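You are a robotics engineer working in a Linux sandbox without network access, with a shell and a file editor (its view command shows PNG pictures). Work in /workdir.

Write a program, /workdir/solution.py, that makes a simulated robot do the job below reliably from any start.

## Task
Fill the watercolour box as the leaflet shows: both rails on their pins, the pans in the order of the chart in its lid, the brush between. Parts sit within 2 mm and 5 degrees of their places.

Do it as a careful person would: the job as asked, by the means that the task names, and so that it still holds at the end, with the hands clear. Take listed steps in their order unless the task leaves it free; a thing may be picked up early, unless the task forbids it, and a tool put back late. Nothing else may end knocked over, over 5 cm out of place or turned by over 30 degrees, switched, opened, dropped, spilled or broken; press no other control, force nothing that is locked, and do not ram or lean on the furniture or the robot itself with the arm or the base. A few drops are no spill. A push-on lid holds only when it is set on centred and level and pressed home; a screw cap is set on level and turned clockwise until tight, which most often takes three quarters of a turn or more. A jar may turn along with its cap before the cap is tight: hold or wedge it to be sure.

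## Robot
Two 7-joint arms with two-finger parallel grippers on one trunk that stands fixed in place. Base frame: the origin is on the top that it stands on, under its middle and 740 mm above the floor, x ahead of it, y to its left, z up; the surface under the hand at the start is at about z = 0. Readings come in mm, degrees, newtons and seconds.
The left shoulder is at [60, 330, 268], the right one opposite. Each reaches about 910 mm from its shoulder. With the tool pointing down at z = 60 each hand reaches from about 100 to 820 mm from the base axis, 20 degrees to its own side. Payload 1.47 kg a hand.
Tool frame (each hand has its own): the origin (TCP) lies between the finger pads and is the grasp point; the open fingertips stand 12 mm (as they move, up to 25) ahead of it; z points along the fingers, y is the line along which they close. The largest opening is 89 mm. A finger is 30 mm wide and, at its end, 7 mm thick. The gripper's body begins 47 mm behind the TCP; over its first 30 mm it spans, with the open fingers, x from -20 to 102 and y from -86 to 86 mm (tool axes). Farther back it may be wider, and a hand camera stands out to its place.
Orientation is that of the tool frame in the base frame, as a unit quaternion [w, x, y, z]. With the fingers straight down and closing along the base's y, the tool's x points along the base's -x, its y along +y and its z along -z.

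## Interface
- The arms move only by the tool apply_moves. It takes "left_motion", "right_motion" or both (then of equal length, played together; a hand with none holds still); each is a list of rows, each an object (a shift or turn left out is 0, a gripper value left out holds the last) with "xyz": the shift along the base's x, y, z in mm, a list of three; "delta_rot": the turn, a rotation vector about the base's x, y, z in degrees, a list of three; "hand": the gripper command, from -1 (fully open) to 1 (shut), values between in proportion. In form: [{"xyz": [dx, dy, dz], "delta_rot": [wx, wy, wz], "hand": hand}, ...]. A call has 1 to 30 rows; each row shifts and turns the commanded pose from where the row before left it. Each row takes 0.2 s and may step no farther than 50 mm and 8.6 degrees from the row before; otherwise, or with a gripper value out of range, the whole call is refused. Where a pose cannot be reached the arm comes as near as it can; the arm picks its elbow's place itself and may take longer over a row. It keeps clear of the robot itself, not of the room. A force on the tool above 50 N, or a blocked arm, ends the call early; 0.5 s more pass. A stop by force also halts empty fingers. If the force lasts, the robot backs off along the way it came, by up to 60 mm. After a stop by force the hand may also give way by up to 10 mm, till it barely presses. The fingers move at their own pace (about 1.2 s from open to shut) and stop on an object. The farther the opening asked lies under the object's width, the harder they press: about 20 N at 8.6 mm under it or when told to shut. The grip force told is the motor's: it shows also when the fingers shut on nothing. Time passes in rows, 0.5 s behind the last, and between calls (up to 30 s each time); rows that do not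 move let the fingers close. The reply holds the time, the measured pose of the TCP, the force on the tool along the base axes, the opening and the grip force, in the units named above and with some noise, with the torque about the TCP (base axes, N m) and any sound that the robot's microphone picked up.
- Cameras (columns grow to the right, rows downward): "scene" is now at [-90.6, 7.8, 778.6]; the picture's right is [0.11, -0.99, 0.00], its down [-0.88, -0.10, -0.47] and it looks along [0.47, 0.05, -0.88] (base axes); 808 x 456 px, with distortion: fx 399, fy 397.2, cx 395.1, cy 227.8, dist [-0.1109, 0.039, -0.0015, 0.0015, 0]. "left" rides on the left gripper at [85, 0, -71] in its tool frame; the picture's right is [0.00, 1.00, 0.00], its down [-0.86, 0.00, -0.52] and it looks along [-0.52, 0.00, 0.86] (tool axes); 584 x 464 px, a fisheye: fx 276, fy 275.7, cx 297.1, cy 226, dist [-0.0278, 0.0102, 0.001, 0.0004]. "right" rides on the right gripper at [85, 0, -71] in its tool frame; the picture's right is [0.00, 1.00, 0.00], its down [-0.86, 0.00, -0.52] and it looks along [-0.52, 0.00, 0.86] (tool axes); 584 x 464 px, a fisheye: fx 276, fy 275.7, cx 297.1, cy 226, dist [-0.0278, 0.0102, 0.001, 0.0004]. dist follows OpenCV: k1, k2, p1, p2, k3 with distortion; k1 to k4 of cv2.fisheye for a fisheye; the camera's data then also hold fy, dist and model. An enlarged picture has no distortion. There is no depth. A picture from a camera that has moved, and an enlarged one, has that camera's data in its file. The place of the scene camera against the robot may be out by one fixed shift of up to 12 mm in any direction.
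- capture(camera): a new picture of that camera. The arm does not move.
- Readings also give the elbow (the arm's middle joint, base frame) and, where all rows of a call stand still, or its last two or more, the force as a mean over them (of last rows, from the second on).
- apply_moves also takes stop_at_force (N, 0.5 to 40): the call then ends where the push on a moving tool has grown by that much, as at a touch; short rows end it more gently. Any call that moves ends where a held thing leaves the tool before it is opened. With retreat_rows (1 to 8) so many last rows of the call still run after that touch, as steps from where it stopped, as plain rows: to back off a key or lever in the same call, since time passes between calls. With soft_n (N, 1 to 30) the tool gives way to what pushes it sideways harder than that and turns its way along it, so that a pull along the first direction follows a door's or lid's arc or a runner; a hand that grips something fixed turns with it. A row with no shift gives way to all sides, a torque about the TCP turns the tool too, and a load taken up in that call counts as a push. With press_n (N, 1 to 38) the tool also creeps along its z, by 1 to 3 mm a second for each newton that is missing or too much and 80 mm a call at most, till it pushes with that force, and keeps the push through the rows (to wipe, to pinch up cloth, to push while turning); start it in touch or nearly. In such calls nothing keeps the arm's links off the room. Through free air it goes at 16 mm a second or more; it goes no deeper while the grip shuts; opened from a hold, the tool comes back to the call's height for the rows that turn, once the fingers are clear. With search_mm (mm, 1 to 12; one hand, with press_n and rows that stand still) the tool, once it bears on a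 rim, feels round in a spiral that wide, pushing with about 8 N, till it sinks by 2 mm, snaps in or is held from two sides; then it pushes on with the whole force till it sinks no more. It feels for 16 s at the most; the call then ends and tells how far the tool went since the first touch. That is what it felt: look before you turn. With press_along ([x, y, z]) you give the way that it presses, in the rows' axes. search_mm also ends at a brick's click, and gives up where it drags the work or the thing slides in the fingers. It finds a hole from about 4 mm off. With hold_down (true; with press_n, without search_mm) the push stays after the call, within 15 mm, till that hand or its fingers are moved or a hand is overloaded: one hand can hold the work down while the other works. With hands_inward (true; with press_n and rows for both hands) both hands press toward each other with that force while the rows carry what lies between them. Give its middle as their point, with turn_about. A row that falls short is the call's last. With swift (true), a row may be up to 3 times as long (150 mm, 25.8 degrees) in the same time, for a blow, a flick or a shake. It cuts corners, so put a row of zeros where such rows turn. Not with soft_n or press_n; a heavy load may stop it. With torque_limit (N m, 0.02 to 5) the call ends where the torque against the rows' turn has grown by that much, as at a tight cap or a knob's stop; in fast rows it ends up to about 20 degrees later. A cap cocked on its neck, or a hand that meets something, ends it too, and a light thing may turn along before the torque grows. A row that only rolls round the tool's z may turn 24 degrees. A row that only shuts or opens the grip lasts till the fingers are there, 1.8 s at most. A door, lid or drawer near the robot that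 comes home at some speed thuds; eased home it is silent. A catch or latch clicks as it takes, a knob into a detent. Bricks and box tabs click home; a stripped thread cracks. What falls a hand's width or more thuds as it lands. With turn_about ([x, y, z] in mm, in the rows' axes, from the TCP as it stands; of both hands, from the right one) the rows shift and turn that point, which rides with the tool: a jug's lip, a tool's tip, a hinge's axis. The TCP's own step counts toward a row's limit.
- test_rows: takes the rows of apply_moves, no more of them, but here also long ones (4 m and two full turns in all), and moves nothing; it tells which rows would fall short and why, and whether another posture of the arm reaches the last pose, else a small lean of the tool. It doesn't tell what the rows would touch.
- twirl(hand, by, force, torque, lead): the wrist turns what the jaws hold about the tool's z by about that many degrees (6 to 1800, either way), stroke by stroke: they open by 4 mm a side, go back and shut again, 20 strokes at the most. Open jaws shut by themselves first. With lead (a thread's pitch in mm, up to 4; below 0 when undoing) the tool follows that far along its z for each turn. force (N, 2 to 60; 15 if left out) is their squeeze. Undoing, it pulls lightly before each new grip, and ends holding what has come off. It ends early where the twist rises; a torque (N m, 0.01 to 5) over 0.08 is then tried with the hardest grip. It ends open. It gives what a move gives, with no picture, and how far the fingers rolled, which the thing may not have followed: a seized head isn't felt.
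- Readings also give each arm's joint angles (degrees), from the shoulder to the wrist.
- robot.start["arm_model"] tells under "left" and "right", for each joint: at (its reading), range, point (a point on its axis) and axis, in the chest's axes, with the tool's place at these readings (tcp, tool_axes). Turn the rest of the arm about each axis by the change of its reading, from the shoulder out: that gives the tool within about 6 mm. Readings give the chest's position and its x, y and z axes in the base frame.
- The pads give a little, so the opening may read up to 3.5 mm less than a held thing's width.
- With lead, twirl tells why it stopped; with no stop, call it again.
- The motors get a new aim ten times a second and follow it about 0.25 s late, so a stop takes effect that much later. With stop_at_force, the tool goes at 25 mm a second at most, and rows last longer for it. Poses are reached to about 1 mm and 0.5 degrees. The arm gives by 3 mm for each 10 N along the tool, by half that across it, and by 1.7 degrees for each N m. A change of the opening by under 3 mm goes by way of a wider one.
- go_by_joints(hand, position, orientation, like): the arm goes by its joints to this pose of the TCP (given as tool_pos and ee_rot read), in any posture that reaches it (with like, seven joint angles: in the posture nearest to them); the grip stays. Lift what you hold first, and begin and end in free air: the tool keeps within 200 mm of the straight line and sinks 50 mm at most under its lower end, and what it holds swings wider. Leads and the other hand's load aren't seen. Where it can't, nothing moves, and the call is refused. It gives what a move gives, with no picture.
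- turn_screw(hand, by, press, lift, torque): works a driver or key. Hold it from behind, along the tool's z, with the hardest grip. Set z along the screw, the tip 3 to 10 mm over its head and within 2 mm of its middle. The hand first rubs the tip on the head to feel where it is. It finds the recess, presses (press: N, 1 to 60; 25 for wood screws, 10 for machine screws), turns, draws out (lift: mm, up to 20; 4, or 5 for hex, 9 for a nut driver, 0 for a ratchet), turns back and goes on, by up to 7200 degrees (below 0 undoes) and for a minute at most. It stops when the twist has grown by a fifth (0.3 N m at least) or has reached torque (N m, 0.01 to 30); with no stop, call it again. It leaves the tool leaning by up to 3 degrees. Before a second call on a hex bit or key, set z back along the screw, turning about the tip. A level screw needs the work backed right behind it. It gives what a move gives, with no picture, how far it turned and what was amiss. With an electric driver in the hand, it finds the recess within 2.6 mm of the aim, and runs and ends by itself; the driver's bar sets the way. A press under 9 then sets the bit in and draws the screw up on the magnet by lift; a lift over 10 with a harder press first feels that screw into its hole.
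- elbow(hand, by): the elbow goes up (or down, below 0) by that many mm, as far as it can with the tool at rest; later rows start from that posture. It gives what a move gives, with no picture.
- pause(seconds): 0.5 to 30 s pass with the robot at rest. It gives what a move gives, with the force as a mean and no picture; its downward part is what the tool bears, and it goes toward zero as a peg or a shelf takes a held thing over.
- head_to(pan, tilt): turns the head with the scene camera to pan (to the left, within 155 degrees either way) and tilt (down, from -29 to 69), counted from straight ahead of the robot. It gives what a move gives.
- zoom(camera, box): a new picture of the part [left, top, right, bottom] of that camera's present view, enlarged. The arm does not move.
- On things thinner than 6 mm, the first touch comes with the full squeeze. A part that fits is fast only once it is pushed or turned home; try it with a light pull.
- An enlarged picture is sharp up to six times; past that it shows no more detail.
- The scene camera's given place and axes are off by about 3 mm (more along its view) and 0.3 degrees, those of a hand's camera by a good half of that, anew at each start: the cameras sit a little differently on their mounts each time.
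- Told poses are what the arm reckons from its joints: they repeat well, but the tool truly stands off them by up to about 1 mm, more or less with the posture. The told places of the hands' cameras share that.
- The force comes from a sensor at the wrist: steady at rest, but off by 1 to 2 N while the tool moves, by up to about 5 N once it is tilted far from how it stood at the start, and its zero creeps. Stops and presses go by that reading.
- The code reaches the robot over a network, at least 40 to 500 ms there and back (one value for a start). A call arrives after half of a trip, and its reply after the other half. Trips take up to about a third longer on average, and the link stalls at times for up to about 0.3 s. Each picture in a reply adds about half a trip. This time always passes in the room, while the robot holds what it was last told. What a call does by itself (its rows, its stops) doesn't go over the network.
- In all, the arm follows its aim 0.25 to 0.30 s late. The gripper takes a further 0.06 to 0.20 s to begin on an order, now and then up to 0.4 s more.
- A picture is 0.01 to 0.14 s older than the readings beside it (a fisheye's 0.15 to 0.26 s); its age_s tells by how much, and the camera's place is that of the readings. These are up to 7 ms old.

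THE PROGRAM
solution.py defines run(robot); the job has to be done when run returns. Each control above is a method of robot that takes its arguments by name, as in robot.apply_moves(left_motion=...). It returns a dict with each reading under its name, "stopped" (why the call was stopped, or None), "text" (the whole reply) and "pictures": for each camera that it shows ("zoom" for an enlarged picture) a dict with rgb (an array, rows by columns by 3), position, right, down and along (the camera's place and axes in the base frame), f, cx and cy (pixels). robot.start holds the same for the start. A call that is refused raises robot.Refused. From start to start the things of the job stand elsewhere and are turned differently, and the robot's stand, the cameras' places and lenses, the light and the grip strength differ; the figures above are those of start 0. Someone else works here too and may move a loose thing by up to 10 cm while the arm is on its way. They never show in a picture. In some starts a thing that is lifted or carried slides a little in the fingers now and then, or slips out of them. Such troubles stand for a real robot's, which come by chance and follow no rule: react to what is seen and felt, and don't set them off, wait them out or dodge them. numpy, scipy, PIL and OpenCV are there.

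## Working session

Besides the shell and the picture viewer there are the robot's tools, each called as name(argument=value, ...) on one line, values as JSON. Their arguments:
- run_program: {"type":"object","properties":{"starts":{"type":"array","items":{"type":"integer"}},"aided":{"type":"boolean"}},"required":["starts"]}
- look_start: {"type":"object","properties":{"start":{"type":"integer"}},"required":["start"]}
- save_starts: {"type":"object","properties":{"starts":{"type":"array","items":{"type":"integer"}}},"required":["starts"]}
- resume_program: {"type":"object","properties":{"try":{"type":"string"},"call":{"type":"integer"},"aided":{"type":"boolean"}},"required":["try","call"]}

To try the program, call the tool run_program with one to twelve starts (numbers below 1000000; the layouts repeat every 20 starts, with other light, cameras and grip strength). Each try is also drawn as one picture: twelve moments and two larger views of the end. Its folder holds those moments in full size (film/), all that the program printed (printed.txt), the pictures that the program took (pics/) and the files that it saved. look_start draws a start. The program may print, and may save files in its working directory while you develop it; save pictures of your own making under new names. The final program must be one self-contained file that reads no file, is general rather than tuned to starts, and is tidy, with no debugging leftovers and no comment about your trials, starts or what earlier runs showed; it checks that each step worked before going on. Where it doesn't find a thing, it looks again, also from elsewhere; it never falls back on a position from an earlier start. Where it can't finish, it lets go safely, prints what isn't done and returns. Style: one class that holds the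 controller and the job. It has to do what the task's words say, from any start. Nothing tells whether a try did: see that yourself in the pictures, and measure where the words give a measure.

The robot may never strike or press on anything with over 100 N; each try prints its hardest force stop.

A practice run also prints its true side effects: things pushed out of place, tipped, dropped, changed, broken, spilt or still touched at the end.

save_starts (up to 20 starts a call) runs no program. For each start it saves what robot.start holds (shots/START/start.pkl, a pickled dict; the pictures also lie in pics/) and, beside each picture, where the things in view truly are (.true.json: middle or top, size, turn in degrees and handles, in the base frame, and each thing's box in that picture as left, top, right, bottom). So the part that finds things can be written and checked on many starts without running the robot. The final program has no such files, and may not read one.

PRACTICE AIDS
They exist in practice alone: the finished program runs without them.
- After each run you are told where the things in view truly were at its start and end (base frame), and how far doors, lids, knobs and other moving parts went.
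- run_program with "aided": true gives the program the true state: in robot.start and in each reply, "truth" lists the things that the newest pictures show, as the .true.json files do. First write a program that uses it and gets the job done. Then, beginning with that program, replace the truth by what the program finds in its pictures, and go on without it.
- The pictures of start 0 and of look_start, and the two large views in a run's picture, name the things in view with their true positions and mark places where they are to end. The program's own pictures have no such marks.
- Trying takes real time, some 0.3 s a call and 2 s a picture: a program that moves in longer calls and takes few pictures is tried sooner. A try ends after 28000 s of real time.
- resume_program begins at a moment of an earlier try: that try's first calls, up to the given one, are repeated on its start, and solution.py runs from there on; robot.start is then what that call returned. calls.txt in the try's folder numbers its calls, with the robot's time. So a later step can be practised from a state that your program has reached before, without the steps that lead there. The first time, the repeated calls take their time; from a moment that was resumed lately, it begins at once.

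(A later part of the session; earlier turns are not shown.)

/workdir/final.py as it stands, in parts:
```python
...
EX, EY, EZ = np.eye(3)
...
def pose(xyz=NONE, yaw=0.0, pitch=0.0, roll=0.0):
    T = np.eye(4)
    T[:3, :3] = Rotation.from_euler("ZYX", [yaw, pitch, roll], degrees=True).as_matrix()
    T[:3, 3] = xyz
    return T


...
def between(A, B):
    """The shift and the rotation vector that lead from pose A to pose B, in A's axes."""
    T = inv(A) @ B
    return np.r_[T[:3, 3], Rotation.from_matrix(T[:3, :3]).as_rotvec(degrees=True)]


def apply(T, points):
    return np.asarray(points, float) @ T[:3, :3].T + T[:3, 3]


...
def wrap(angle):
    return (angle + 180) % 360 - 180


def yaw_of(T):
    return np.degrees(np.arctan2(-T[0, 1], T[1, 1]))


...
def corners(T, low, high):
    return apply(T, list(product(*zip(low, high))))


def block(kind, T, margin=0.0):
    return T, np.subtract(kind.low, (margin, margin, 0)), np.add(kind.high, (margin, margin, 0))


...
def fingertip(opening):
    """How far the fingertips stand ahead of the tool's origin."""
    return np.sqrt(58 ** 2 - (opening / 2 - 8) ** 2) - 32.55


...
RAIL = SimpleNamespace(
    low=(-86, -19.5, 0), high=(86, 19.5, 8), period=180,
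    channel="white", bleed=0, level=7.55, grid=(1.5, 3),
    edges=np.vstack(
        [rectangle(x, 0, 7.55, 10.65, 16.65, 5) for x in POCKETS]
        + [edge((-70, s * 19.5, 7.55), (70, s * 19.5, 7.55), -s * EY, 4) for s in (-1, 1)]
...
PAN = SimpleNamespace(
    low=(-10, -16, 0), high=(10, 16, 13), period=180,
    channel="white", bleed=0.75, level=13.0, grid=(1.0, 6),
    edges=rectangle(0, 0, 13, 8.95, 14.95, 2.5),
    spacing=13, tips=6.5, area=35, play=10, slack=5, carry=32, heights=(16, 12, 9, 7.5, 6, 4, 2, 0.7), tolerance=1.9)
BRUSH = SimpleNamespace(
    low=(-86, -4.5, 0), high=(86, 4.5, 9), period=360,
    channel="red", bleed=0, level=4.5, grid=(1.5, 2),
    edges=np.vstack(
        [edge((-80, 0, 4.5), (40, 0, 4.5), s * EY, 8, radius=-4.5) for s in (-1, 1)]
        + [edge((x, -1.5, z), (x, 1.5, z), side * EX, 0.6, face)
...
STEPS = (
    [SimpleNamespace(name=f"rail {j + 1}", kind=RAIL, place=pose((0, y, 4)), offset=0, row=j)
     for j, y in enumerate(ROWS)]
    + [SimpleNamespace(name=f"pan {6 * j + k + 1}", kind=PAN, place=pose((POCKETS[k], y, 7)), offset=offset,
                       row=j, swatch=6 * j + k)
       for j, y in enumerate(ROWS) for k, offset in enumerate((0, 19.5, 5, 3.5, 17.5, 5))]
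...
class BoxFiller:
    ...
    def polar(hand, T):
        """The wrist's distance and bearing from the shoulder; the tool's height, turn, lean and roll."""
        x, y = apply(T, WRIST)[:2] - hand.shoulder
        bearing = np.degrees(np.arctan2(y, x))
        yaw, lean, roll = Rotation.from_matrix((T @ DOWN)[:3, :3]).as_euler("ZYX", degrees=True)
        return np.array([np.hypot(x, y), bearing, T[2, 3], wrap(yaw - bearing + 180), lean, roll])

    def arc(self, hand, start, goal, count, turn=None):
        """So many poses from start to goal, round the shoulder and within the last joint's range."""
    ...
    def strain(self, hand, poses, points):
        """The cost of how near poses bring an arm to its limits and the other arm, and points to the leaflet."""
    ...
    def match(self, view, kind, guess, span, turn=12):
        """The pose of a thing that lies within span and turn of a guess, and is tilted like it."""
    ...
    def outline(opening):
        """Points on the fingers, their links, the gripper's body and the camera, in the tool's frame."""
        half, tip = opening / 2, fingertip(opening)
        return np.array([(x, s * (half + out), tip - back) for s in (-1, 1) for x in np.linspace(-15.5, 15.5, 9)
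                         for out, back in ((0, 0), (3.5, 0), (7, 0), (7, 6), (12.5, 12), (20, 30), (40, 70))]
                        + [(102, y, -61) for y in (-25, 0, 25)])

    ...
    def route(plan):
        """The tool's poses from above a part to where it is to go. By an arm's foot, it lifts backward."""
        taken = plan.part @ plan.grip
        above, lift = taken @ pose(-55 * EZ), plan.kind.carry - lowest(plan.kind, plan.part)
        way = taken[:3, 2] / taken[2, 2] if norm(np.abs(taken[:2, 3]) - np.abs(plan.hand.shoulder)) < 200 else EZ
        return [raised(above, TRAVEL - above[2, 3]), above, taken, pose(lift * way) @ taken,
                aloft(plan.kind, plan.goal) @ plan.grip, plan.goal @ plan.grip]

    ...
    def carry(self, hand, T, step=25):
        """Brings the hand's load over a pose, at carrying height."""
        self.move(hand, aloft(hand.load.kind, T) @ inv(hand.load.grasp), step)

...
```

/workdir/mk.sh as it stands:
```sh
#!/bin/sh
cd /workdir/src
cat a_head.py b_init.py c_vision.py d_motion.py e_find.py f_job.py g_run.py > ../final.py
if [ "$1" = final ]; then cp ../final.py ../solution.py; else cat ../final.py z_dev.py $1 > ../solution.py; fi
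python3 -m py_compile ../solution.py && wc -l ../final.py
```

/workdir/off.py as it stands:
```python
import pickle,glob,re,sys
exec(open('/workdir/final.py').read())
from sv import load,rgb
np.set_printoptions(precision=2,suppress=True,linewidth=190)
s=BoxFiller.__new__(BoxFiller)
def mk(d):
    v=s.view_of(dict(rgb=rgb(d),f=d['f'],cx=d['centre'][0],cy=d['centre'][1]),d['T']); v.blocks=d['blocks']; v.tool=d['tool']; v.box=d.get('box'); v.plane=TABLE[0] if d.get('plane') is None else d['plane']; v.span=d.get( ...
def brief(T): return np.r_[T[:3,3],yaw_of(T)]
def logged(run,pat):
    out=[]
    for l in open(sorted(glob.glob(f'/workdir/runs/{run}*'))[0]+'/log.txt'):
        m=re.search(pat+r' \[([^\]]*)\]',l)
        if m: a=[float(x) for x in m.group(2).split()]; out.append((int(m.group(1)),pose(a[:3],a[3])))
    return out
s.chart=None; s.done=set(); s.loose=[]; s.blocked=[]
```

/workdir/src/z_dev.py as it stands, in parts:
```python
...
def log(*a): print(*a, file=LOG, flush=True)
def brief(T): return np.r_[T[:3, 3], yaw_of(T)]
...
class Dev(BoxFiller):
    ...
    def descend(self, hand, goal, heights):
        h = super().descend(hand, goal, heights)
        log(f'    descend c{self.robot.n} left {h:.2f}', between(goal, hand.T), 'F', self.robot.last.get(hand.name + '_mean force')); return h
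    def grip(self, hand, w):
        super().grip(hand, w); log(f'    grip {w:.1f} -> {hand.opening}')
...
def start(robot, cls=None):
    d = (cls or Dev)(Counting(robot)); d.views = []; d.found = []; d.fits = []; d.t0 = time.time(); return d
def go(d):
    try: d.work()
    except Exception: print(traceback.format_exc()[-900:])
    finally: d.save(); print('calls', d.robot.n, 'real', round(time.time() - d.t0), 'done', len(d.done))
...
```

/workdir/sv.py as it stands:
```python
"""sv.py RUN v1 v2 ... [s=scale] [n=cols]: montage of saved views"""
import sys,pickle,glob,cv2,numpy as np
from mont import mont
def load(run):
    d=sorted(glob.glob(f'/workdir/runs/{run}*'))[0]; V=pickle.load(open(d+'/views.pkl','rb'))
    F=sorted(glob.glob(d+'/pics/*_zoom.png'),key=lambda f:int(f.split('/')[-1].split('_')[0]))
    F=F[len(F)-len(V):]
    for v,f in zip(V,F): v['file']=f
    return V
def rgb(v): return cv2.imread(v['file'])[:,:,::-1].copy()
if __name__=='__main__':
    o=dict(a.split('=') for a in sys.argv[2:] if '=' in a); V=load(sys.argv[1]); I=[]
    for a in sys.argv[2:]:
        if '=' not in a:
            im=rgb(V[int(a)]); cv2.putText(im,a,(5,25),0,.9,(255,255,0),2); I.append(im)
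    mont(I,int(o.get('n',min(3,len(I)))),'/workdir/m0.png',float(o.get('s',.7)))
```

```bash
cd /workdir; cat > pl.py <<'E'
from off import *
s.hands=[SimpleNamespace(name=n,side=d,shoulder=np.array([60,330*d])) for n,d in (('left',1),('right',-1))]
def plans(step,kind,part,ways):
    P=[]
    for hand, way in product(s.hands, list(ways(step, kind, part))):
        plan = SimpleNamespace(hand=hand, kind=kind, **way); route = s.route(plan)
        points = np.vstack([s.outline(plan.width + plan.play), corners(*block(kind, inv(plan.grip)))])
        plan.base=plan.cost
        plan.cost += (s.strain(hand, route[:3] + s.arc(hand, route[3], route[4], 4) + route[5:], points) + abs(wrap(yaw_of(route[3]) - yaw_of(route[4]))) / 20)
        P.append(plan)
    return sorted(P,key=lambda p:p.cost)
def show(p): print(p.hand.name,f'{p.base:.0f} {p.cost:.0f} w{p.width:.0f}+{p.play}',s.polar(p.hand,p.part@p.grip).round(),s.polar(p.hand,p.goal@p.grip).round(),'tip',apply(p.part@p.grip,fingertip(p.width)*EZ)-p.part[:3,3],'goal tilt %.0f'%np.degrees(np.arccos(p.goal[2,2])))
if __name__=='__main__':
    s.box=pose((274.7,69.1,0),-96.4); s.done={x.name for x in STEPS[:12]}
    part=pose((128.5,267.8,0),-54.8); s.loose=[(PAN,part)]
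    for p in plans(STEPS[12],PAN,part,s.detours)[:56]: show(p)
E
python3 pl.py | awk 'NR<=22 || NR>44'
```

```text
left 125 142 w32+10 [218. -49.  35.  -5. -30.   0.] [320. -42.  35. -54. -30.   0.] tip [-5.43  7.7  13.  ] goal tilt nan
left 125 142 w32+10 [218. -49.  35.  -5. -30.   0.] [390. -15.  35.   9. -30.   0.] tip [-5.43  7.7  13.  ] goal tilt nan
left 125 147 w32+10 [218. -49.  35.  -5. -30.   0.] [267.   8.  35.  76. -30.   0.] tip [-5.43  7.7  13.  ] goal tilt nan
left 135 167 w20+10 [ 231.   12.   34. -157.   45.   -0.] [ 290.   20.   34. -117.   45.    0.] tip [ 0.  0. 16.] goal tilt nan
left 137 168 w20+10 [ 268.   15.   30. -160.   60.    0.] [ 310.   27.   30. -123.   60.    0.] tip [-3.27 -2.31 17.5 ] goal tilt nan
left 137 169 w20+10 [ 230. -122.   30.  157.   60.    0.] [391. -55.  30. 139.  60.   0.] tip [ 3.27  2.31 17.5 ] goal tilt nan
left 124 173 w20+10 [181.   5.  35.  30. -30.   0.] [399. -15.  35.   9. -30.   0.] tip [ 0.  0. 13.] goal tilt nan
left 124 173 w20+10 [181.   5.  35.  30. -30.   0.] [269.  10.  35.  74. -30.   0.] tip [ 0.  0. 13.] goal tilt nan
left 137 174 w20+10 [ 230. -122.   30.  157.   60.    0.] [ 310.   27.   30. -123.   60.    0.] tip [ 3.27  2.31 17.5 ] goal tilt nan
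left 124 177 w20+10 [181.   5.  35.  30. -30.   0.] [325. -44.  35. -53. -30.   0.] tip [ 0.  0. 13.] goal tilt nan
left 125 179 w20+10 [ 188.    6.   35. -151.   32.    0.] [ 271.   11.   35. -108.   32.    0.] tip [ 0.  0. 13.] goal tilt nan
left 135 183 w20+10 [ 195. -117.   34.  152.   45.    0.] [363. -51.  34. 135.  45.   0.] tip [ 0. -0. 16.] goal tilt nan
left 125 183 w20+10 [ 188.    6.   35. -151.   32.    0.] [330. -45.  35. 129.  32.   0.] tip [ 0.  0. 13.] goal tilt nan
left 135 187 w20+10 [ 195. -117.   34.  152.   45.    0.] [ 290.   20.   34. -117.   45.    0.] tip [ 0. -0. 16.] goal tilt nan
left 135 219 w20+10 [ 231.   12.   34. -157.   45.   -0.] [363. -51.  34. 135.  45.   0.] tip [ 0.  0. 16.] goal tilt nan
right 85 237 w20+10 [602.  83.  34. -48.  -0.   0.] [622.  66.  34. -73.  -0.   0.] tip [0.  0.  8.5] goal tilt nan
right 85 237 w20+10 [602.  83.  34. -48.  -0.   0.] [622.  66.  34.  17.  -0.   0.] tip [0.  0.  8.5] goal tilt nan
right 85 237 w20+10 [602.  83.  34. 132.   0.   0.] [622.  66.  34. 107.  -0.  -0.] tip [0.  0.  8.5] goal tilt nan
right 85 241 w20+10 [602.  83.  34. -48.  -0.   0.] [622.  66.  34. 107.  -0.  -0.] tip [0.  0.  8.5] goal tilt nan
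right 90 242 w32+10 [602.  83.  33.  42.  -0.   0.] [622.  66.  33.  17.  -0.   0.] tip [0.  0.  8.5] goal tilt nan
right 85 242 w20+10 [602.  83.  34. 132.   0.   0.] [622.  66.  34.  17.  -0.   0.] tip [0.  0.  8.5] goal tilt nan
right 90 242 w32+10 [602.  83.  33.  42.  -0.   0.] [622.  66.  33. 107.  -0.  -0.] tip [0.  0.  8.5] goal tilt nan
right 112 270 w20+10 [667.  77.  34. -42. -20.   0.] [601.  75.  34.  99. -20.   0.] tip [ 0.  0. 10.] goal tilt nan
right 125 272 w20+10 [517.  95.  35. -60.  32.   0.] [486.  61.  35.  22.  32.   0.] tip [ 0.  0. 13.] goal tilt nan
right 113 272 w32+10 [ 540.   77.   33. -132.  -20.   -0.] [ 540.   64.   33. -160.  -20.    0.] tip [-3.62  5.14 10.  ] goal tilt nan
right 112 273 w20+10 [544.  91.  34. -56.  20.   0.] [656.  59.  34. 115.  20.   0.] tip [ 0.  0. 10.] goal tilt nan
right 112 273 w20+10 [544.  91.  34. 124. -20.   0.] [656.  59.  34. -65. -20.   0.] tip [ 0.  0. 10.] goal tilt nan
right 125 273 w32+10 [507.  73.  34.  52.  32.  -0.] [596.  79.  34. -85.  32.   0.] tip [-3.62  5.14 13.  ] goal tilt nan
right 112 274 w20+10 [667.  77.  34. 138.  20.   0.] [534.  63.  34.  20.  20.   0.] tip [ 0.  0. 10.] goal tilt nan
right 125 274 w32+10 [507.  73.  34.  52.  32.  -0.] [676.  55.  34. 119.  32.   0.] tip [-3.62  5.14 13.  ] goal tilt nan
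right 113 274 w32+10 [ 540.   77.   33. -132.  -20.   -0.] [706.  68.  33.  15. -20.   0.] tip [-3.62  5.14 10.  ] goal tilt nan
right 135 276 w32+10 [484.  69.  34.  56.  45.  -0.] [457.  60.  34.  24.  45.   0.] tip [-9.06 12.84 16.  ] goal tilt nan
right 112 276 w20+10 [544.  91.  34. 124. -20.   0.] [ 534.   63.   34. -160.  -20.    0.] tip [ 0.  0. 10.] goal tilt nan
right 124 276 w20+10 [521.  95.  35. 120. -30.   0.] [596.  79.  35.  95. -30.   0.] tip [ 0.  0. 13.] goal tilt nan/workdir/pl.py:12: RuntimeWarning: invalid value encountered in arccos
  def show(p): print(p.hand.name,f'{p.base:.0f} {p.cost:.0f} w{p.width:.0f}+{p.play}',s.polar(p.hand,p.part@p.grip).round(),s.polar(p.hand,p.goal@p.grip).round(),'tip',apply(p.part@p.grip,fingertip(p.width)*EZ)-p.part[:3,3],'goal tilt %.0f'%np.degrees(np.arccos(p.goal[2,2])))
```

```bash
cd /workdir; cat > src/x_drop.py <<'E'


P_DROP = {id(RAIL): 0.6, id(PAN): 0.45, id(BRUSH): 1.0}
class Dropper(Dev):
    dropped = None
    def insert(self, hand, step):
        if step.name not in self.tried:
            self.tried.add(step.name)
            if self.rng.random() < P_DROP[id(step.kind)]:
                T = hand.T @ hand.load.grasp; goal = self.box @ step.place
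                u = self.rng.uniform(0.55, 1.0)
                at = pose(T[:3, 3] + u * (goal - T)[:3, 3] + np.r_[self.rng.normal(size=2) * 6, 0], yaw_of(goal) + (1 - u) * wrap(yaw_of(T) - yaw_of(goal)))
                self.carry(hand, at); log('  DROP', step.name, 'at', brief(inv(self.box) @ at).round(), 'call', self.robot.n)
                w, hand.load = hand.load.width, None; self.grip(hand, w + 3)
                raise RuntimeError('dropped on purpose')
        return super().insert(hand, step)
    def overlook(self):
        v = super().overlook(); now = {}
        for t in (self.robot.last.get('truth') or []):
            k = t['name'] + str(sum(n.startswith(t['name']) for n in now)); now[k] = np.r_[t['centre'], t['yaw'], t.get('tilt', 0)]
        ch = [f"{k[:8]} {x.astype(int)}" for k, x in now.items() if k in self.was and (np.abs(x - self.was[k]) > (2, 2, 2, 4, 4)).any()]
        if ch: log('   TRUTH', '; '.join(ch))
        self.was.update(now); return v
def run(robot):
    d = start(robot, Dropper); d.tried = set(); d.was = {}; d.rng = np.random.default_rng(int(abs(robot.start['left_tool_pos'][0]) * 10)); go(d)
E
python3 - <<'E'
p='/workdir/src/z_dev.py'; t=open(p).read()
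t=t.replace('''        h = super().descend(hand, goal, heights)
        log(f'    descend c{self.robot.n} left {h:.2f}', between(goal, hand.T), 'F', self.robot.last.get(hand.name + '_mean force')); return h
''','''        self.forces = []; h = super().descend(hand, goal, heights); F = self.forces
        log(f'    descend c{self.robot.n} left {h:.2f}', between(goal, hand.T), 'F', np.array([norm(f - F[0]) if f is not None else -1 for f in F[1:]]).round(1) if F[0] is not None else None); return h
    forces = []
    def move(self, *a, **k):
        f = super().move(*a, **k); self.forces = self.forces[-12:] + [f]; return f
''')
open(p,'w').write(t)
E
./mk.sh x_drop.py
```

```text
1095 ../final.py
```

run_program(starts=[0,2,4,9,11,13,14,19], aided=true)

```text
start 0: the program ran to its end; ended at 379 s after 172 calls; force stops 0; side effects: none; picture: runs/029_start0/film.png
truly, at the start (base frame, mm): watercolour box middle [308.0, 77.0, 10.0], turned -101.0 degrees; pan rail middle [435.0, 263.0, 4.0], turned -90.0 degrees; pan rail middle [437.0, -171.0, 4.0], turned -93.0 degrees; yellow paint pan middle [333.0, 311.0, 7.0], turned -85.0 degrees; orange paint pan middle [358.0, -72.0, 7.0], turned -117.0 degrees; red paint pan middle [306.0, -177.0, 7.0], turned -115.0 degrees; pink paint pan middle [167.0, 141.0, 7.0], turned -117.0 degrees; purple paint pan middle [374.0, 262.0, 7.0], turned -176.0 degrees; blue paint pan middle [147.0, 19.0, 7.0], turned -78.0 degrees; teal paint pan middle [210.0, -150.0, 7.0], turned -114.0 degrees; green paint pan middle [305.0, 253.0, 7.0], turned -62.0 degrees; beige paint pan middle [224.0, 227.0, 7.0], turned -97.0 degrees; brown paint pan middle [285.0, -128.0, 7.0], turned -84.0 degrees; grey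 paint pan middle [280.0, 304.0, 7.0], turned -64.0 degrees; black paint pan middle [377.0, -179.0, 7.0], turned -53.0 degrees; travel brush middle [497.0, 236.0, 17.0], turned -101.0 degrees
truly, at the end (base frame, mm): watercolour box middle [308.0, 77.0, 10.0], turned -101.0 degrees; pan rail middle [435.0, 263.0, 4.0], turned -90.0 degrees; pan rail middle [350.0, 71.0, 15.0], turned -101.0 degrees; yellow paint pan middle [333.0, 311.0, 7.0], turned -85.0 degrees; orange paint pan middle [358.0, -72.0, 7.0], turned -117.0 degrees; red paint pan middle [306.0, -177.0, 7.0], turned -115.0 degrees; pink paint pan middle [167.0, 141.0, 7.0], turned -117.0 degrees; purple paint pan middle [374.0, 262.0, 7.0], turned -176.0 degrees; blue paint pan middle [147.0, 19.0, 7.0], turned -78.0 degrees; teal paint pan middle [210.0, -150.0, 7.0], turned -114.0 degrees; green paint pan middle [305.0, 253.0, 7.0], turned -62.0 degrees; beige paint pan middle [224.0, 227.0, 7.0], turned -97.0 degrees; brown paint pan middle [285.0, -128.0, 7.0], turned -84.0 degrees; grey paint pan middle [280.0, 304.0, 7.0], turned -64.0 degrees; black paint pan middle [377.0, -179.0, 7.0], turned -53.0 degrees; travel brush middle [497.0, 236.0, 17.0], turned -101.0 degrees
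Trouble: dropped on purpose
Trouble: no hand reaches rail 1
Trouble: no hand reaches rail 1
Trouble: no hand reaches rail 1
Trouble: no hand reaches rail 1
Trouble: no hand reaches rail 1
Trouble: no hand reaches rail 1
Trouble: no hand reaches rail 1
Trouble: no hand reaches rail 1
Trouble: no hand reaches rail 1
Not done: rail 1, rail 2, pan 1, pan 2, pan 3, pan 4, pan 5, pan 6, pan 7, pan 8, pan 9, pan 10, pan 11, pan 12, brush
calls 172 real 455 done 0

start 2: the program ran to its end; ended at 1939 s after 1103 calls; force stops 0; side effects: none; picture: runs/029_start2/film.png
truly, at the start (base frame, mm): watercolour box middle [267.0, 33.0, 10.0], turned -87.0 degrees; pan rail middle [431.0, 265.0, 4.0], turned -88.0 degrees; pan rail middle [476.0, -165.0, 4.0], turned -91.0 degrees; yellow paint pan middle [318.0, 285.0, 7.0], turned -77.0 degrees; orange paint pan middle [401.0, -116.0, 7.0], turned -109.0 degrees; red paint pan middle [180.0, -178.0, 7.0], turned -94.0 degrees; pink paint pan middle [233.0, 193.0, 7.0], turned -73.0 degrees; purple paint pan middle [371.0, 303.0, 7.0], turned -160.0 degrees; blue paint pan middle [224.0, -116.0, 7.0], turned -90.0 degrees; teal paint pan middle [121.0, -73.0, 7.0], turned -75.0 degrees; green paint pan middle [288.0, 160.0, 7.0], turned -83.0 degrees; beige paint pan middle [311.0, 240.0, 7.0], turned -104.0 degrees; brown paint pan middle [304.0, -127.0, 7.0], turned -101.0 degrees; grey paint pan middle [147.0, 272.0, 7.0], turned -66.0 degrees; black paint pan middle [280.0, -221.0, 7.0], turned -81.0 degrees; travel brush middle [490.0, 280.0, 17.0], turned -95.0 degrees
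truly, at the end (base frame, mm): watercolour box middle [267.0, 34.0, 10.0], turned -87.0 degrees; pan rail middle [237.0, 32.0, 8.0], turned -87.0 degrees; pan rail middle [147.0, 59.0, 4.0], turned -89.0 degrees; yellow paint pan middle [390.0, 200.0, 7.0], turned -87.0 degrees; orange paint pan middle [401.0, -116.0, 7.0], turned -109.0 degrees; red paint pan middle [180.0, -178.0, 7.0], turned -94.0 degrees; pink paint pan middle [233.0, 193.0, 7.0], turned -73.0 degrees; purple paint pan middle [371.0, 303.0, 7.0], turned -160.0 degrees; blue paint pan middle [224.0, -116.0, 7.0], turned -90.0 degrees; teal paint pan middle [121.0, -73.0, 7.0], turned -75.0 degrees; green paint pan middle [288.0, 160.0, 7.0], turned -83.0 degrees; beige paint pan middle [311.0, 240.0, 7.0], turned -104.0 degrees; brown paint pan middle [304.0, -127.0, 7.0], turned -101.0 degrees; grey paint pan middle [147.0, 272.0, 7.0], turned -66.0 degrees; black paint pan middle [280.0, -221.0, 7.0], turned -81.0 degrees; travel brush middle [490.0, 280.0, 17.0], turned -95.0 degrees
Trouble: dropped on purpose
Trouble: dropped on purpose
Trouble: the fingers met something on the way down
Trouble: the part has slid too far in the fingers
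Trouble: a thing is no longer where it was seen
Trouble: the part does not show clearly in the fingers
Trouble: the place of pan 1 cannot be made out
Trouble: the place of pan 1 cannot be made out
Trouble: the part does not lie as it seemed to
Trouble: a thing is no longer where it was seen
Trouble: the part is not in the fingers
Trouble: the place of pan 1 cannot be made out
Trouble: the place of pan 1 cannot be made out
Trouble: a thing is no longer where it was seen
Trouble: the place of pan 1 cannot be made out
Trouble: the place of pan 1 cannot be made out
Trouble: a thing is no longer where it was seen
Trouble: the place of pan 1 cannot be made out
Not done: pan 1, pan 2, pan 3, pan 4, pan 5, pan 6, pan 7, pan 8, pan 9, pan 10, pan 11, pan 12, brush
calls 1103 real 2323 done 2

start 4: the program ran to its end; ended at 2452 s after 1483 calls; force stops 0; side effects: none; picture: runs/029_start4/film.png
truly, at the start (base frame, mm): watercolour box middle [243.0, 40.0, 10.0], turned -68.0 degrees; pan rail middle [435.0, 263.0, 4.0], turned -90.0 degrees; pan rail middle [453.0, -100.0, 4.0], turned -105.0 degrees; yellow paint pan middle [283.0, 284.0, 7.0], turned -99.0 degrees; orange paint pan middle [365.0, -113.0, 7.0], turned -103.0 degrees; red paint pan middle [276.0, -153.0, 7.0], turned -77.0 degrees; pink paint pan middle [238.0, 228.0, 7.0], turned -103.0 degrees; purple paint pan middle [316.0, 328.0, 7.0], turned -101.0 degrees; blue paint pan middle [171.0, -122.0, 7.0], turned -79.0 degrees; teal paint pan middle [204.0, -180.0, 7.0], turned -27.0 degrees; green paint pan middle [347.0, 265.0, 7.0], turned -104.0 degrees; beige paint pan middle [300.0, 221.0, 7.0], turned -83.0 degrees; brown paint pan middle [245.0, -110.0, 7.0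], turned -105.0 degrees; grey paint pan middle [229.0, 186.0, 7.0], turned -96.0 degrees; black paint pan middle [350.0, -197.0, 7.0], turned -118.0 degrees; travel brush middle [489.0, 279.0, 17.0], turned -90.0 degrees
truly, at the end (base frame, mm): watercolour box middle [242.0, 40.0, 10.0], turned -68.0 degrees; pan rail middle [214.0, 28.0, 8.0], turned -68.0 degrees; pan rail middle [270.0, 51.0, 8.0], turned -68.0 degrees; yellow paint pan middle [248.0, 104.0, 14.0], turned -68.0 degrees; orange paint pan middle [257.0, 83.0, 14.0], turned -68.0 degrees; red paint pan middle [266.0, 62.0, 14.0], turned -69.0 degrees; pink paint pan middle [275.0, 40.0, 14.0], turned -68.0 degrees; purple paint pan middle [283.0, 18.0, 14.0], turned -68.0 degrees; blue paint pan middle [292.0, -3.0, 14.0], turned -68.0 degrees; teal paint pan middle [192.0, 82.0, 14.0], turned -68.0 degrees; green paint pan middle [201.0, 61.0, 14.0], turned 112.0 degrees; beige paint pan middle [210.0, 39.0, 14.0], turned -68.0 degrees; brown paint pan middle [219.0, 18.0, 14.0], turned -68.0 degrees; grey paint pan middle [270.0, -119.0, 10.0], turned -158.0 degrees; black paint pan middle [350.0, -197.0, 7.0], turned -118.0 degrees; travel brush middle [489.0, 279.0, 17.0], turned -90.0 degrees
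Trouble: dropped on purpose
Trouble: dropped on purpose
Trouble: dropped on purpose
Trouble: dropped on purpose
Trouble: dropped on purpose
Trouble: the part does not lie as it seemed to
Trouble: a thing is no longer where it was seen
Trouble: dropped on purpose
Trouble: dropped on purpose
Trouble: dropped on purpose
Not done: pan 11, pan 12, brush
calls 1483 real 2728 done 12

start 9: the program ran to its end; ended at 1817 s after 950 calls; force stops 0; side effects: none; picture: runs/029_start9/film.png
truly, at the start (base frame, mm): watercolour box middle [263.0, 35.0, 10.0], turned -86.0 degrees; pan rail middle [420.0, 270.0, 4.0], turned -93.0 degrees; pan rail middle [440.0, -169.0, 4.0], turned -86.0 degrees; yellow paint pan middle [296.0, 289.0, 7.0], turned -78.0 degrees; orange paint pan middle [370.0, -98.0, 7.0], turned -158.0 degrees; red paint pan middle [297.0, -173.0, 7.0], turned -75.0 degrees; pink paint pan middle [229.0, 181.0, 7.0], turned -145.0 degrees; purple paint pan middle [348.0, 310.0, 7.0], turned -93.0 degrees; blue paint pan middle [126.0, -18.0, 7.0], turned -77.0 degrees; teal paint pan middle [355.0, -213.0, 7.0], turned 59.0 degrees; green paint pan middle [347.0, 255.0, 7.0], turned -91.0 degrees; beige paint pan middle [348.0, 182.0, 7.0], turned -111.0 degrees; brown paint pan middle [282.0, -97.0, 7.0], turned -103.0 degrees; grey paint pan middle [118.0, 206.0, 7.0], turned -72.0 degrees; black paint pan middle [267.0, -216.0, 7.0], turned -92.0 degrees; travel brush middle [497.0, 317.0, 17.0], turned -93.0 degrees
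truly, at the end (base frame, mm): watercolour box middle [263.0, 35.0, 10.0], turned -86.0 degrees; pan rail middle [233.0, 33.0, 8.0], turned -86.0 degrees; pan rail middle [293.0, 37.0, 8.0], turned -86.0 degrees; yellow paint pan middle [289.0, 96.0, 14.0], turned -86.0 degrees; orange paint pan middle [291.0, 72.0, 14.0], turned -86.0 degrees; red paint pan middle [292.0, 49.0, 14.0], turned -86.0 degrees; pink paint pan middle [294.0, 25.0, 14.0], turned -86.0 degrees; purple paint pan middle [295.0, 2.0, 14.0], turned -86.0 degrees; blue paint pan middle [297.0, -21.0, 14.0], turned -86.0 degrees; teal paint pan middle [228.0, 91.0, 14.0], turned 94.0 degrees; green paint pan middle [230.0, 68.0, 14.0], turned -86.0 degrees; beige paint pan middle [260.0, 42.0, 14.0], turned 3.0 degrees; brown paint pan middle [282.0, -97.0, 7.0], turned -103.0 degrees; grey paint pan middle [118.0, 206.0, 7.0], turned -72.0 degrees; black paint pan middle [267.0, -216.0, 7.0], turned -92.0 degrees; travel brush middle [497.0, 317.0, 17.0], turned -93.0 degrees
Trouble: dropped on purpose
Trouble: dropped on purpose
Trouble: dropped on purpose
Trouble: dropped on purpose
Trouble: pan 9 is not in sight
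Trouble: pan 9 is not in sight
Trouble: pan 9 is not in sight
Trouble: pan 9 is not in sight
Trouble: the part is not in the fingers
Trouble: pan 9 is not in sight
Trouble: pan 9 is not in sight
Trouble: pan 9 is not in sight
Trouble: pan 9 is not in sight
Trouble: pan 9 is not in sight
Trouble: pan 9 is not in sight
Not done: pan 9, pan 10, pan 11, pan 12, brush
calls 950 real 2236 done 10

start 11: the program ran to its end; ended at 2729 s after 1499 calls; force stops 0; side effects: none; picture: runs/029_start11/film.png
truly, at the start (base frame, mm): watercolour box middle [237.0, 53.0, 10.0], turned -96.0 degrees; pan rail middle [435.0, 263.0, 4.0], turned -90.0 degrees; pan rail middle [491.0, -90.0, 4.0], turned -91.0 degrees; yellow paint pan middle [299.0, 292.0, 7.0], turned -84.0 degrees; orange paint pan middle [414.0, -99.0, 7.0], turned -72.0 degrees; red paint pan middle [301.0, -172.0, 7.0], turned -147.0 degrees; pink paint pan middle [172.0, 186.0, 7.0], turned 87.0 degrees; purple paint pan middle [349.0, 255.0, 7.0], turned -168.0 degrees; blue paint pan middle [156.0, -88.0, 7.0], turned 152.0 degrees; teal paint pan middle [220.0, -170.0, 7.0], turned -112.0 degrees; green paint pan middle [374.0, 188.0, 7.0], turned -80.0 degrees; beige paint pan middle [255.0, 200.0, 7.0], turned -115.0 degrees; brown paint pan middle [318.0, -116.0, 7.0], turned -84.0 degrees; grey paint pan middle [139.0, 253.0, 7.0], turned -80.0 degrees; black paint pan middle [325.0, -221.0, 7.0], turned -96.0 degrees; travel brush middle [493.0, 240.0, 17.0], turned -86.0 degrees
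truly, at the end (base frame, mm): watercolour box middle [237.0, 53.0, 10.0], turned -96.0 degrees; pan rail middle [267.0, 49.0, 8.0], turned -96.0 degrees; pan rail middle [207.0, 56.0, 8.0], turned -96.0 degrees; yellow paint pan middle [274.0, 107.0, 14.0], turned 84.0 degrees; orange paint pan middle [271.0, 84.0, 14.0], turned -96.0 degrees; red paint pan middle [269.0, 61.0, 14.0], turned 84.0 degrees; pink paint pan middle [266.0, 37.0, 14.0], turned 84.0 degrees; purple paint pan middle [264.0, 14.0, 14.0], turned -96.0 degrees; blue paint pan middle [261.0, -10.0, 14.0], turned 84.0 degrees; teal paint pan middle [214.0, 114.0, 14.0], turned -96.0 degrees; green paint pan middle [211.0, 90.0, 14.0], turned -96.0 degrees; beige paint pan middle [209.0, 67.0, 14.0], turned -96.0 degrees; brown paint pan middle [206.0, 44.0, 14.0], turned -96.0 degrees; grey paint pan middle [204.0, 20.0, 14.0], turned -96.0 degrees; black paint pan middle [202.0, -3.0, 14.0], turned -96.0 degrees; travel brush middle [237.0, 52.0, 17.0], turned -96.0 degrees
Trouble: dropped on purpose
Trouble: dropped on purpose
Trouble: dropped on purpose
Trouble: dropped on purpose
Trouble: a thing is no longer where it was seen
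Trouble: dropped on purpose
Trouble: dropped on purpose
Trouble: dropped on purpose
Trouble: dropped on purpose
Trouble: dropped on purpose
Trouble: the part is not in the fingers
Trouble: the part is not in the fingers
Trouble: the part is not in the fingers
Trouble: the part is not in the fingers
Trouble: the part is not in the fingers
Trouble: the part is not in the fingers
Trouble: the part is not in the fingers
Trouble: the part is not in the fingers
Trouble: a thing is no longer where it was seen
The box is filled.
calls 1499 real 2650 done 15

start 13: the program ran to its end; ended at 2483 s after 1073 calls; force stops 0; side effects: none; picture: runs/029_start13/film.png
truly, at the start (base frame, mm): watercolour box middle [263.0, 83.0, 10.0], turned -90.0 degrees; pan rail middle [435.0, 264.0, 4.0], turned -90.0 degrees; pan rail middle [461.0, -135.0, 4.0], turned -88.0 degrees; yellow paint pan middle [342.0, 323.0, 7.0], turned 13.0 degrees; orange paint pan middle [374.0, -106.0, 7.0], turned -84.0 degrees; red paint pan middle [192.0, -57.0, 7.0], turned -62.0 degrees; pink paint pan middle [163.0, 227.0, 7.0], turned -87.0 degrees; purple paint pan middle [271.0, 334.0, 7.0], turned -117.0 degrees; blue paint pan middle [129.0, -71.0, 7.0], turned 9.0 degrees; teal paint pan middle [209.0, -199.0, 7.0], turned 174.0 degrees; green paint pan middle [357.0, 259.0, 7.0], turned -105.0 degrees; beige paint pan middle [255.0, 222.0, 7.0], turned 102.0 degrees; brown paint pan middle [290.0, -79.0, 7.0], turned -87.0 degrees; grey paint pan middle [153.0, 153.0, 7.0], turned -126.0 degrees; black paint pan middle [299.0, -199.0, 7.0], turned -113.0 degrees; travel brush middle [493.0, 259.0, 17.0], turned -101.0 degrees
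truly, at the end (base frame, mm): watercolour box middle [263.0, 83.0, 10.0], turned -90.0 degrees; pan rail middle [233.0, 83.0, 8.0], turned -90.0 degrees; pan rail middle [432.0, -119.0, 4.0], turned -89.0 degrees; yellow paint pan middle [404.0, -178.0, 11.0], turned 91.0 degrees; orange paint pan middle [374.0, -106.0, 7.0], turned -84.0 degrees; red paint pan middle [192.0, -57.0, 7.0], turned -62.0 degrees; pink paint pan middle [163.0, 227.0, 7.0], turned -87.0 degrees; purple paint pan middle [271.0, 334.0, 7.0], turned -117.0 degrees; blue paint pan middle [129.0, -71.0, 7.0], turned 9.0 degrees; teal paint pan middle [209.0, -199.0, 7.0], turned 174.0 degrees; green paint pan middle [357.0, 259.0, 7.0], turned -105.0 degrees; beige paint pan middle [255.0, 222.0, 7.0], turned 102.0 degrees; brown paint pan middle [290.0, -79.0, 7.0], turned -87.0 degrees; grey paint pan middle [153.0, 153.0, 7.0], turned -126.0 degrees; black paint pan middle [299.0, -199.0, 7.0], turned -113.0 degrees; travel brush middle [493.0, 259.0, 17.0], turned -101.0 degrees
Trouble: dropped on purpose
Trouble: dropped on purpose
Trouble: the fingers met something on the way down
Trouble: a thing is no longer where it was seen
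Trouble: the right arm fell short
Trouble: the part has slid too far in the fingers
Trouble: the place of pan 1 cannot be made out
Trouble: a thing is no longer where it was seen
Trouble: the place of pan 1 cannot be made out
Trouble: pan 1 is not in sight
Trouble: pan 1 is not in sight
Trouble: pan 1 is not in sight
Trouble: pan 1 is not in sight
Trouble: pan 1 is not in sight
Trouble: pan 1 is not in sight
Trouble: pan 1 is not in sight
Trouble: pan 1 is not in sight
Trouble: pan 1 is not in sight
Not done: pan 1, pan 2, pan 3, pan 4, pan 5, pan 6, pan 7, pan 8, pan 9, pan 10, pan 11, pan 12, brush
calls 1073 real 2805 done 2

start 14: the program ran to its end; ended at 1901 s after 1102 calls; force stops 0; side effects: pan black is still touched; picture: runs/029_start14/film.png
truly, at the start (base frame, mm): watercolour box middle [270.0, 57.0, 10.0], turned -85.0 degrees; pan rail middle [431.0, 275.0, 4.0], turned -104.0 degrees; pan rail middle [460.0, -139.0, 4.0], turned -112.0 degrees; yellow paint pan middle [176.0, 260.0, 7.0], turned -59.0 degrees; orange paint pan middle [351.0, -123.0, 7.0], turned -84.0 degrees; red paint pan middle [162.0, -130.0, 7.0], turned -96.0 degrees; pink paint pan middle [155.0, 186.0, 7.0], turned 86.0 degrees; purple paint pan middle [287.0, 290.0, 7.0], turned 65.0 degrees; blue paint pan middle [233.0, -110.0, 7.0], turned -123.0 degrees; teal paint pan middle [214.0, -176.0, 7.0], turned -107.0 degrees; green paint pan middle [239.0, 223.0, 7.0], turned -67.0 degrees; beige paint pan middle [307.0, 244.0, 7.0], turned -90.0 degrees; brown paint pan middle [168.0, -85.0, 7.0], turned 12.0 degrees; grey paint pan middle [118.0, 247.0, 7.0], turned -129.0 degrees; black paint pan middle [321.0, -218.0, 7.0], turned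 0.0 degrees; travel brush middle [502.0, 293.0, 17.0], turned -89.0 degrees
truly, at the end (base frame, mm): watercolour box middle [269.0, 57.0, 10.0], turned -85.0 degrees; pan rail middle [299.0, 61.0, 8.0], turned -85.0 degrees; pan rail middle [240.0, 55.0, 8.0], turned -85.0 degrees; yellow paint pan middle [294.0, 119.0, 14.0], turned -85.0 degrees; orange paint pan middle [297.0, 95.0, 14.0], turned -85.0 degrees; red paint pan middle [299.0, 72.0, 14.0], turned -85.0 degrees; pink paint pan middle [301.0, 49.0, 14.0], turned 95.0 degrees; purple paint pan middle [302.0, 26.0, 14.0], turned -85.0 degrees; blue paint pan middle [304.0, 2.0, 14.0], turned -85.0 degrees; teal paint pan middle [235.0, 114.0, 14.0], turned -85.0 degrees; green paint pan middle [237.0, 90.0, 14.0], turned -86.0 degrees; beige paint pan middle [239.0, 67.0, 14.0], turned -85.0 degrees; brown paint pan middle [241.0, 43.0, 14.0], turned 95.0 degrees; grey paint pan middle [243.0, 20.0, 14.0], turned -85.0 degrees; black paint pan middle [270.0, -95.0, 41.0], turned -85.0 degrees; travel brush middle [502.0, 293.0, 17.0], turned -89.0 degrees
Trouble: dropped on purpose
Trouble: dropped on purpose
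Trouble: dropped on purpose
Trouble: dropped on purpose
Trouble: dropped on purpose
Trouble: dropped on purpose
Trouble: dropped on purpose
Trouble: a thing is no longer where it was seen
Trouble: a thing is no longer where it was seen
Trouble: a thing is no longer where it was seen
Trouble: the left arm fell short
 T)))
    ~~~~~~~~~~~~~^^^^^^^^^^^^^^^^^^^^^^^^^^^^^^^^^^^^^^^^^^^^^^^^^^^^^^^^^^^^^^^^^^^^^^^^^^^^^^^^^^
  File "solution.py", line 955, in set_down
    self.descend(hand, T @ inv(hand.load.grasp), (24, 18, 14, 11, 8, 6, 4, 2, 0.5))
    ~~~~~~~~~~~~^^^^^^^^^^^^^^^^^^^^^^^^^^^^^^^^^^^^^^^^^^^^^^^^^^^^^^^^^^^^^^^^^^^
  File "solution.py", line 1175, in descend
    self.forces = []; h = super().descend(hand, goal, heights); F = self.forces
                          ~~~~~~~~~~~~~~~^^^^^^^^^^^^^^^^^^^^^
  File "solution.py", line 484, in descend
    force = self.move(hand, pose(trim) @ stage, guard=8)
  File "solution.py", line 1179, in move
    f = super().move(*a, **k); self.forces = self.forces[-12:] + [f]; return f
  File "solution.py", line 458, in move
    return np.array(reply[hand.name + "_mean force"])
                    ~~~~~^^^^^^^^^^^^^^^^^^^^^^^^^^^
KeyError: 'left_mean force'

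calls 1102 real 2145 done 13

start 19: the program ran to its end; ended at 2089 s after 1184 calls; force stops 0; side effects: none; picture: runs/029_start19/film.png
truly, at the start (base frame, mm): watercolour box middle [254.0, 34.0, 10.0], turned -86.0 degrees; pan rail middle [435.0, 263.0, 4.0], turned -90.0 degrees; pan rail middle [416.0, -176.0, 4.0], turned -89.0 degrees; yellow paint pan middle [320.0, 272.0, 7.0], turned -94.0 degrees; orange paint pan middle [351.0, -101.0, 7.0], turned -94.0 degrees; red paint pan middle [306.0, -207.0, 7.0], turned -82.0 degrees; pink paint pan middle [137.0, 184.0, 7.0], turned -106.0 degrees; purple paint pan middle [326.0, 326.0, 7.0], turned -141.0 degrees; blue paint pan middle [118.0, -11.0, 7.0], turned -78.0 degrees; teal paint pan middle [138.0, -122.0, 7.0], turned -121.0 degrees; green paint pan middle [374.0, 191.0, 7.0], turned -102.0 degrees; beige paint pan middle [235.0, 199.0, 7.0], turned -77.0 degrees; brown paint pan middle [191.0, -107.0, 7.0], turned -55.0 degrees; grey paint pan middle [213.0, 288.0, 7.0], turned -130.0 degrees; black paint pan middle [297.0, -140.0, 7.0], turned -66.0 degrees; travel brush middle [492.0, 287.0, 17.0], turned -90.0 degrees
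truly, at the end (base frame, mm): watercolour box middle [306.0, 55.0, 10.0], turned -93.0 degrees; pan rail middle [276.0, 56.0, 8.0], turned -93.0 degrees; pan rail middle [336.0, 53.0, 8.0], turned -93.0 degrees; yellow paint pan middle [340.0, 111.0, 14.0], turned -93.0 degrees; orange paint pan middle [338.0, 88.0, 14.0], turned -93.0 degrees; red paint pan middle [337.0, 64.0, 14.0], turned -93.0 degrees; pink paint pan middle [336.0, 42.0, 14.0], turned -93.0 degrees; purple paint pan middle [334.0, 18.0, 14.0], turned -93.0 degrees; blue paint pan middle [333.0, -5.0, 14.0], turned -93.0 degrees; teal paint pan middle [279.0, 115.0, 14.0], turned -93.0 degrees; green paint pan middle [278.0, 92.0, 14.0], turned -93.0 degrees; beige paint pan middle [276.0, 68.0, 14.0], turned -93.0 degrees; brown paint pan middle [275.0, 44.0, 14.0], turned -93.0 degrees; grey paint pan middle [274.0, 21.0, 14.0], turned -93.0 degrees; black paint pan middle [273.0, -2.0, 14.0], turned -93.0 degrees; travel brush middle [306.0, 55.0, 17.0], turned -93.0 degrees
Trouble: dropped on purpose
Trouble: dropped on purpose
Trouble: dropped on purpose
Trouble: dropped on purpose
Trouble: dropped on purpose
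Trouble: dropped on purpose
Trouble: the part is not in the fingers
Trouble: dropped on purpose
Trouble: dropped on purpose
The box is filled.
calls 1184 real 2268 done 15
```

```bash
cd /workdir; cat > lg.sh <<'E'
#!/bin/sh
# lg.sh RUN pattern nlines : compact log from first match of pattern
awk -v p="$2" '$0~p{c=1} c' runs/$1/log.txt | grep -v "loose\|box v\|  grip \|review\|changes\|match.* box .*share" | sed 's/array//g; s/  */ /g; s/\[ /[/g; s/ d \[[^]]*\]//' | cut -c1-${4:-170} | head -$3
E
chmod +x lg.sh; ./lg.sh 029_start0 DROP 7; echo ======; ./lg.sh 029_start2 "DROP pan 1" 34; echo =====;  ./lg.sh 029_start13 "DROP pan 1" 26
```

```text
 DROP rail 1 at [-1. 33. 5. 0.] call 42
 TROUBLE 43 dropped on purpose
== done 0 last trouble call 43 t 78
 TRUTH pan rail [350 71 15 -101 22]
 examine [343.66 72.94 32.24 -100.39] views [10, 11, 12] -> (([347.59, 71.05, 11.66, -101.06]), 22.5) [(0.86, 479), (0.86, 478), (0.86, 475)]
 TROUBLE 60 no hand reaches rail 1
== done 0 last trouble call 60 t 124
======
=====
```

```bash
cd /workdir; ./lg.sh 029_start2 "DROP" 400 | grep -v "match\|fit" | sed -n 1,34p; echo =====;  ./lg.sh 029_start13 "DROP" 400 | grep -v "match\|fit" | sed -n 1,32p
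```

```text
 DROP rail 1 at [-40. 63. 8. -0.] call 43
 TROUBLE 44 dropped on purpose
== done 0 last trouble call 44 t 76
 TRUTH pan rail [324 77 18 -88 0]
 examine [323.2 76.48 0. -88.02] views [10, 11, 12] -> (([323.76, 75.94, 13.97, -87.93]), 0.7) [(0.91, 505), (0.9, 498), (0.9, 496)]
 plan rail 1 right final cost 17 w 39+13 2s u0 [323.76 75.94 13.97 -87.93] tilt 0.7 grip [483. 57. 42. 35. -0. 1.] goal [297. 36. 4. -87.] 0.0 [436. 57. 32. 36. -0. 0.]
 descend c75 left 0.13 [-0.02 0.37 -0.13 0.02 -0.23 -0.04] F [0.1 0.2 0.2 0.1 0.2 0.2]
 descend c87 left 3.07 [-0.03 -0.03 -3.07 0.16 0. 0.3 ] F [0.1 0. 0.1 0.2 0.2 0.1]
 sits True
== done 1 last placed call 90 t 158
 TRUTH pan rail [297 35 8 -87 0]
 plan rail 2 right final cost 46 w 39+13 3s u0 [477.35 -163.9 0. -91.23] tilt 0.0 grip [449. 22. 28. 67. -0. 0.] goal [236. 33. 4. -87.] 0.0 [403. 64. 32. 29. -0. 0.]
 descend c108 left -0.30 [-0.7 0.14 0.3 0.08 -0.08 0.11] F [0.2 0.2 0.2 0.1 0.3 0.2]
 DROP rail 2 at [11. -17. 5. -0.] call 111
 TROUBLE 112 dropped on purpose
== done 1 last trouble call 112 t 190
 TRUTH pan rail [243 22 20 -83 21]
 examine [250.01 22.38 32.6 -87.08] views [22, 23, 24] -> (([297.89, 12.67, 3.02, -86.63]), 0.3) [(0.81, 382), (0.8, 381), (0.8, 381)]
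 plan rail 2 right final cost 206 w 39+13 4s u0 [297.89 12.67 3.02 -86.63] tilt 0.3 grip [418. 55. 31. 38. -0. 0.] goal [236. 33. 4. -87.] 0.0 [403. 64. 32. 29. -0. 0.]
 descend c140 left 9.20 [1.12 0.97 -9.2 0.41 0.16 0.23] F [0.1 0.8 7.1]
 TROUBLE 141 the fingers met something on the way down
== done 1 last trouble call 141 t 240
 TRUTH pan rail [239 21 18 -82 15]
 examine [297.89 12.67 3.02 -86.63] views [29, 30, 31] -> (([299.34, 11.98, 4.57, -86.53]), 0.7) [(0.8, 461), (0.78, 450), (0.78, 449)]
 plan rail 2 right RELOCATE cost 265 w 39+3.5 4s u0 [299.34 11.98 4.57 -86.53] tilt 0.7 grip [448. 58. 33. 35. -0. 1.] goal [150. 60. 0. -87.] 0.0 [437. 78. 28. 15. -0. 0
 descend c172 left 0.00 [0.25 0.15 -0. -0.02 0.1 -0.17] F [0.1 0.1 0.2 0.1 0. 0.1]
 descend c184 left 0.60 [-0.06 -0.22 -0.6 -0.16 -0.17 0.07] F [0.1 0.2 0.2 0.1 0.1 0.2 0.2 0.2]
== done 1 last moved call 186 t 326
 TRUTH pan rail [149 83 4 -87 0]
 plan rail 2 right final cost 29 w 39+13 4s u0 [150.62 83.91 0. -87.19] tilt 0.0 grip [424. 78. 28. 15. -0. 0.] goal [237. 33. 4. -87.] 0.0 [404. 64. 32. 29. -0. 0.]
 descend c204 left 0.26 [0.33 -0.12 -0.26 -0.16 -0. 0.15] F [0.1 0.2 0.2 0.1 0.2 0.2]
 descend c211 left 18.34 [2.37 0.91 -18.34 -0.49 -0.01 -0.18] F [5.]
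 TROUBLE 214 the part has slid too far in the fingers
 descend c225 left 0.84 [0.57 0.05 -0.84 -0.16 -0. -0. ] F [0.1 0.2 0.2 0.1 0.1 0.1 0.1 0.2]
=====
 DROP rail 1 at [44. 66. 10. 0.] call 42
 TROUBLE 43 dropped on purpose
== done 0 last trouble call 43 t 84
 TRUTH pan rail [327 39 18 -89 0]
 examine [328.43 38.91 0. -88.43] views [10, 11, 12] -> (([327.1 , 38.88, 14.05, -88.55]), 1.0) [(1.0, 557), (1.0, 557), (1.0, 557)]
 plan rail 1 right final cost 14 w 39+13 2s u0 [327.1 38.88 14.05 -88.55] tilt 1.0 grip [453. 55. 42. 37. -0. 1.] goal [294. 84. 4. -90.] 0.0 [475. 61. 32. 29. -0. 0.]
 descend c74 left -0.08 [-0.08 0.01 0.08 0.06 0.19 0.21] F [0.1 0. 0.3 0.1 0.3 0.1]
 descend c86 left 2.48 [-0.01 0.13 -2.48 -0.16 -0. -0.13] F [0.1 0.2 0.2 0.3 0.3 0.1]
 sits True
== done 1 last placed call 89 t 175
 TRUTH pan rail [293 83 8 -90 0]
 plan rail 2 left final cost 42 w 39+13 3s u0 [436.36 263.96 0. -90.19] tilt 0.0 grip [382. -10. 28. -80. -0. 0.] goal [232. 83. 4. -90.] 0.0 [301. -55. 32. -35. -0. 0.]
 descend c107 left -0.12 [-0.05 -0.22 0.12 -0.16 0. -0.04] F [0.6 0.4 0.3 0.4 0.3 0.1]
 DROP rail 2 at [-11. -14. 6. 0.] call 110
 TROUBLE 111 dropped on purpose
== done 1 last trouble call 111 t 220
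 TRUTH pan rail [237 93 18 -94 16]
 examine [248.72 93.95 32.52 -90.08] views [22, 23, 24] -> (([293.96, 58.01, 3.7 , -89.78]), 0.3) [(0.85, 471), (0.85, 471), (0.85, 471)]
 plan rail 2 right final cost 259 w 39+13 5s u0 [293.96 58.01 3.7 -89.78] tilt 0.3 grip [453. 59. 32. 31. -0. 0.] goal [232. 83. 4. -90.] 0.0 [448. 67. 32. 23. -0. 0.]
 descend c142 left 2.69 [0.35 0.3 -2.69 0.25 -0.09 0.11] F [0.1 0.1 0.1 0.3 4.3]
 TROUBLE 143 the fingers met something on the way down
== done 1 last trouble call 143 t 285
 examine [293.96 58.01 3.7 -89.78] views [29, 30, 31] -> (([292.97, 59.45, 3.47, -89.76]), 0.2) [(0.83, 465), (0.83, 465), (0.83, 465)]
 plan rail 2 right RELOCATE cost 251 w 39+13 8s u0 [292.97 59.45 3.47 -89.76] tilt 0.2 grip [426. 57. 32. 33. 0. 0.] goal [430. -120. 0. -90.] 0.0 [411. 26. 28. 64. -0. 0
 descend c175 left -0.31 [-0.81 -0.12 0.31 0.07 -0.06 0.11] F [0.4 0.3 0.4 0.3 0.2 0.2]
 descend c186 left 2.31 [-0.14 0.34 -2.31 -0. 0.65 -0.06] F [0.1 0.1 1.9 1.9 2. 2.1 2.5]
== done 1 last moved call 188 t 390
 TRUTH pan rail [431 -97 11 -90 5]
 plan rail 2 right final cost 28 w 39+13 3s u0 [436.29 -97.31 0. -92.86] tilt 0.0 grip [442. 32. 28. 55. -0. 0.] goal [232. 83. 4. -90.] 0.0 [448. 67. 32. 23. -0. 0.]
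 TROUBLE 197 a thing is no longer where it was seen
== done 1 last trouble call 197 t 412
 examine [436.2 -97.32 0. 87.14] views [38, 39, 40] -> (([429.16, -96.91, 6.76, 90.53]), 4.9) [(0.91, 519), (0.83, 474), (0.78, 442)]
```

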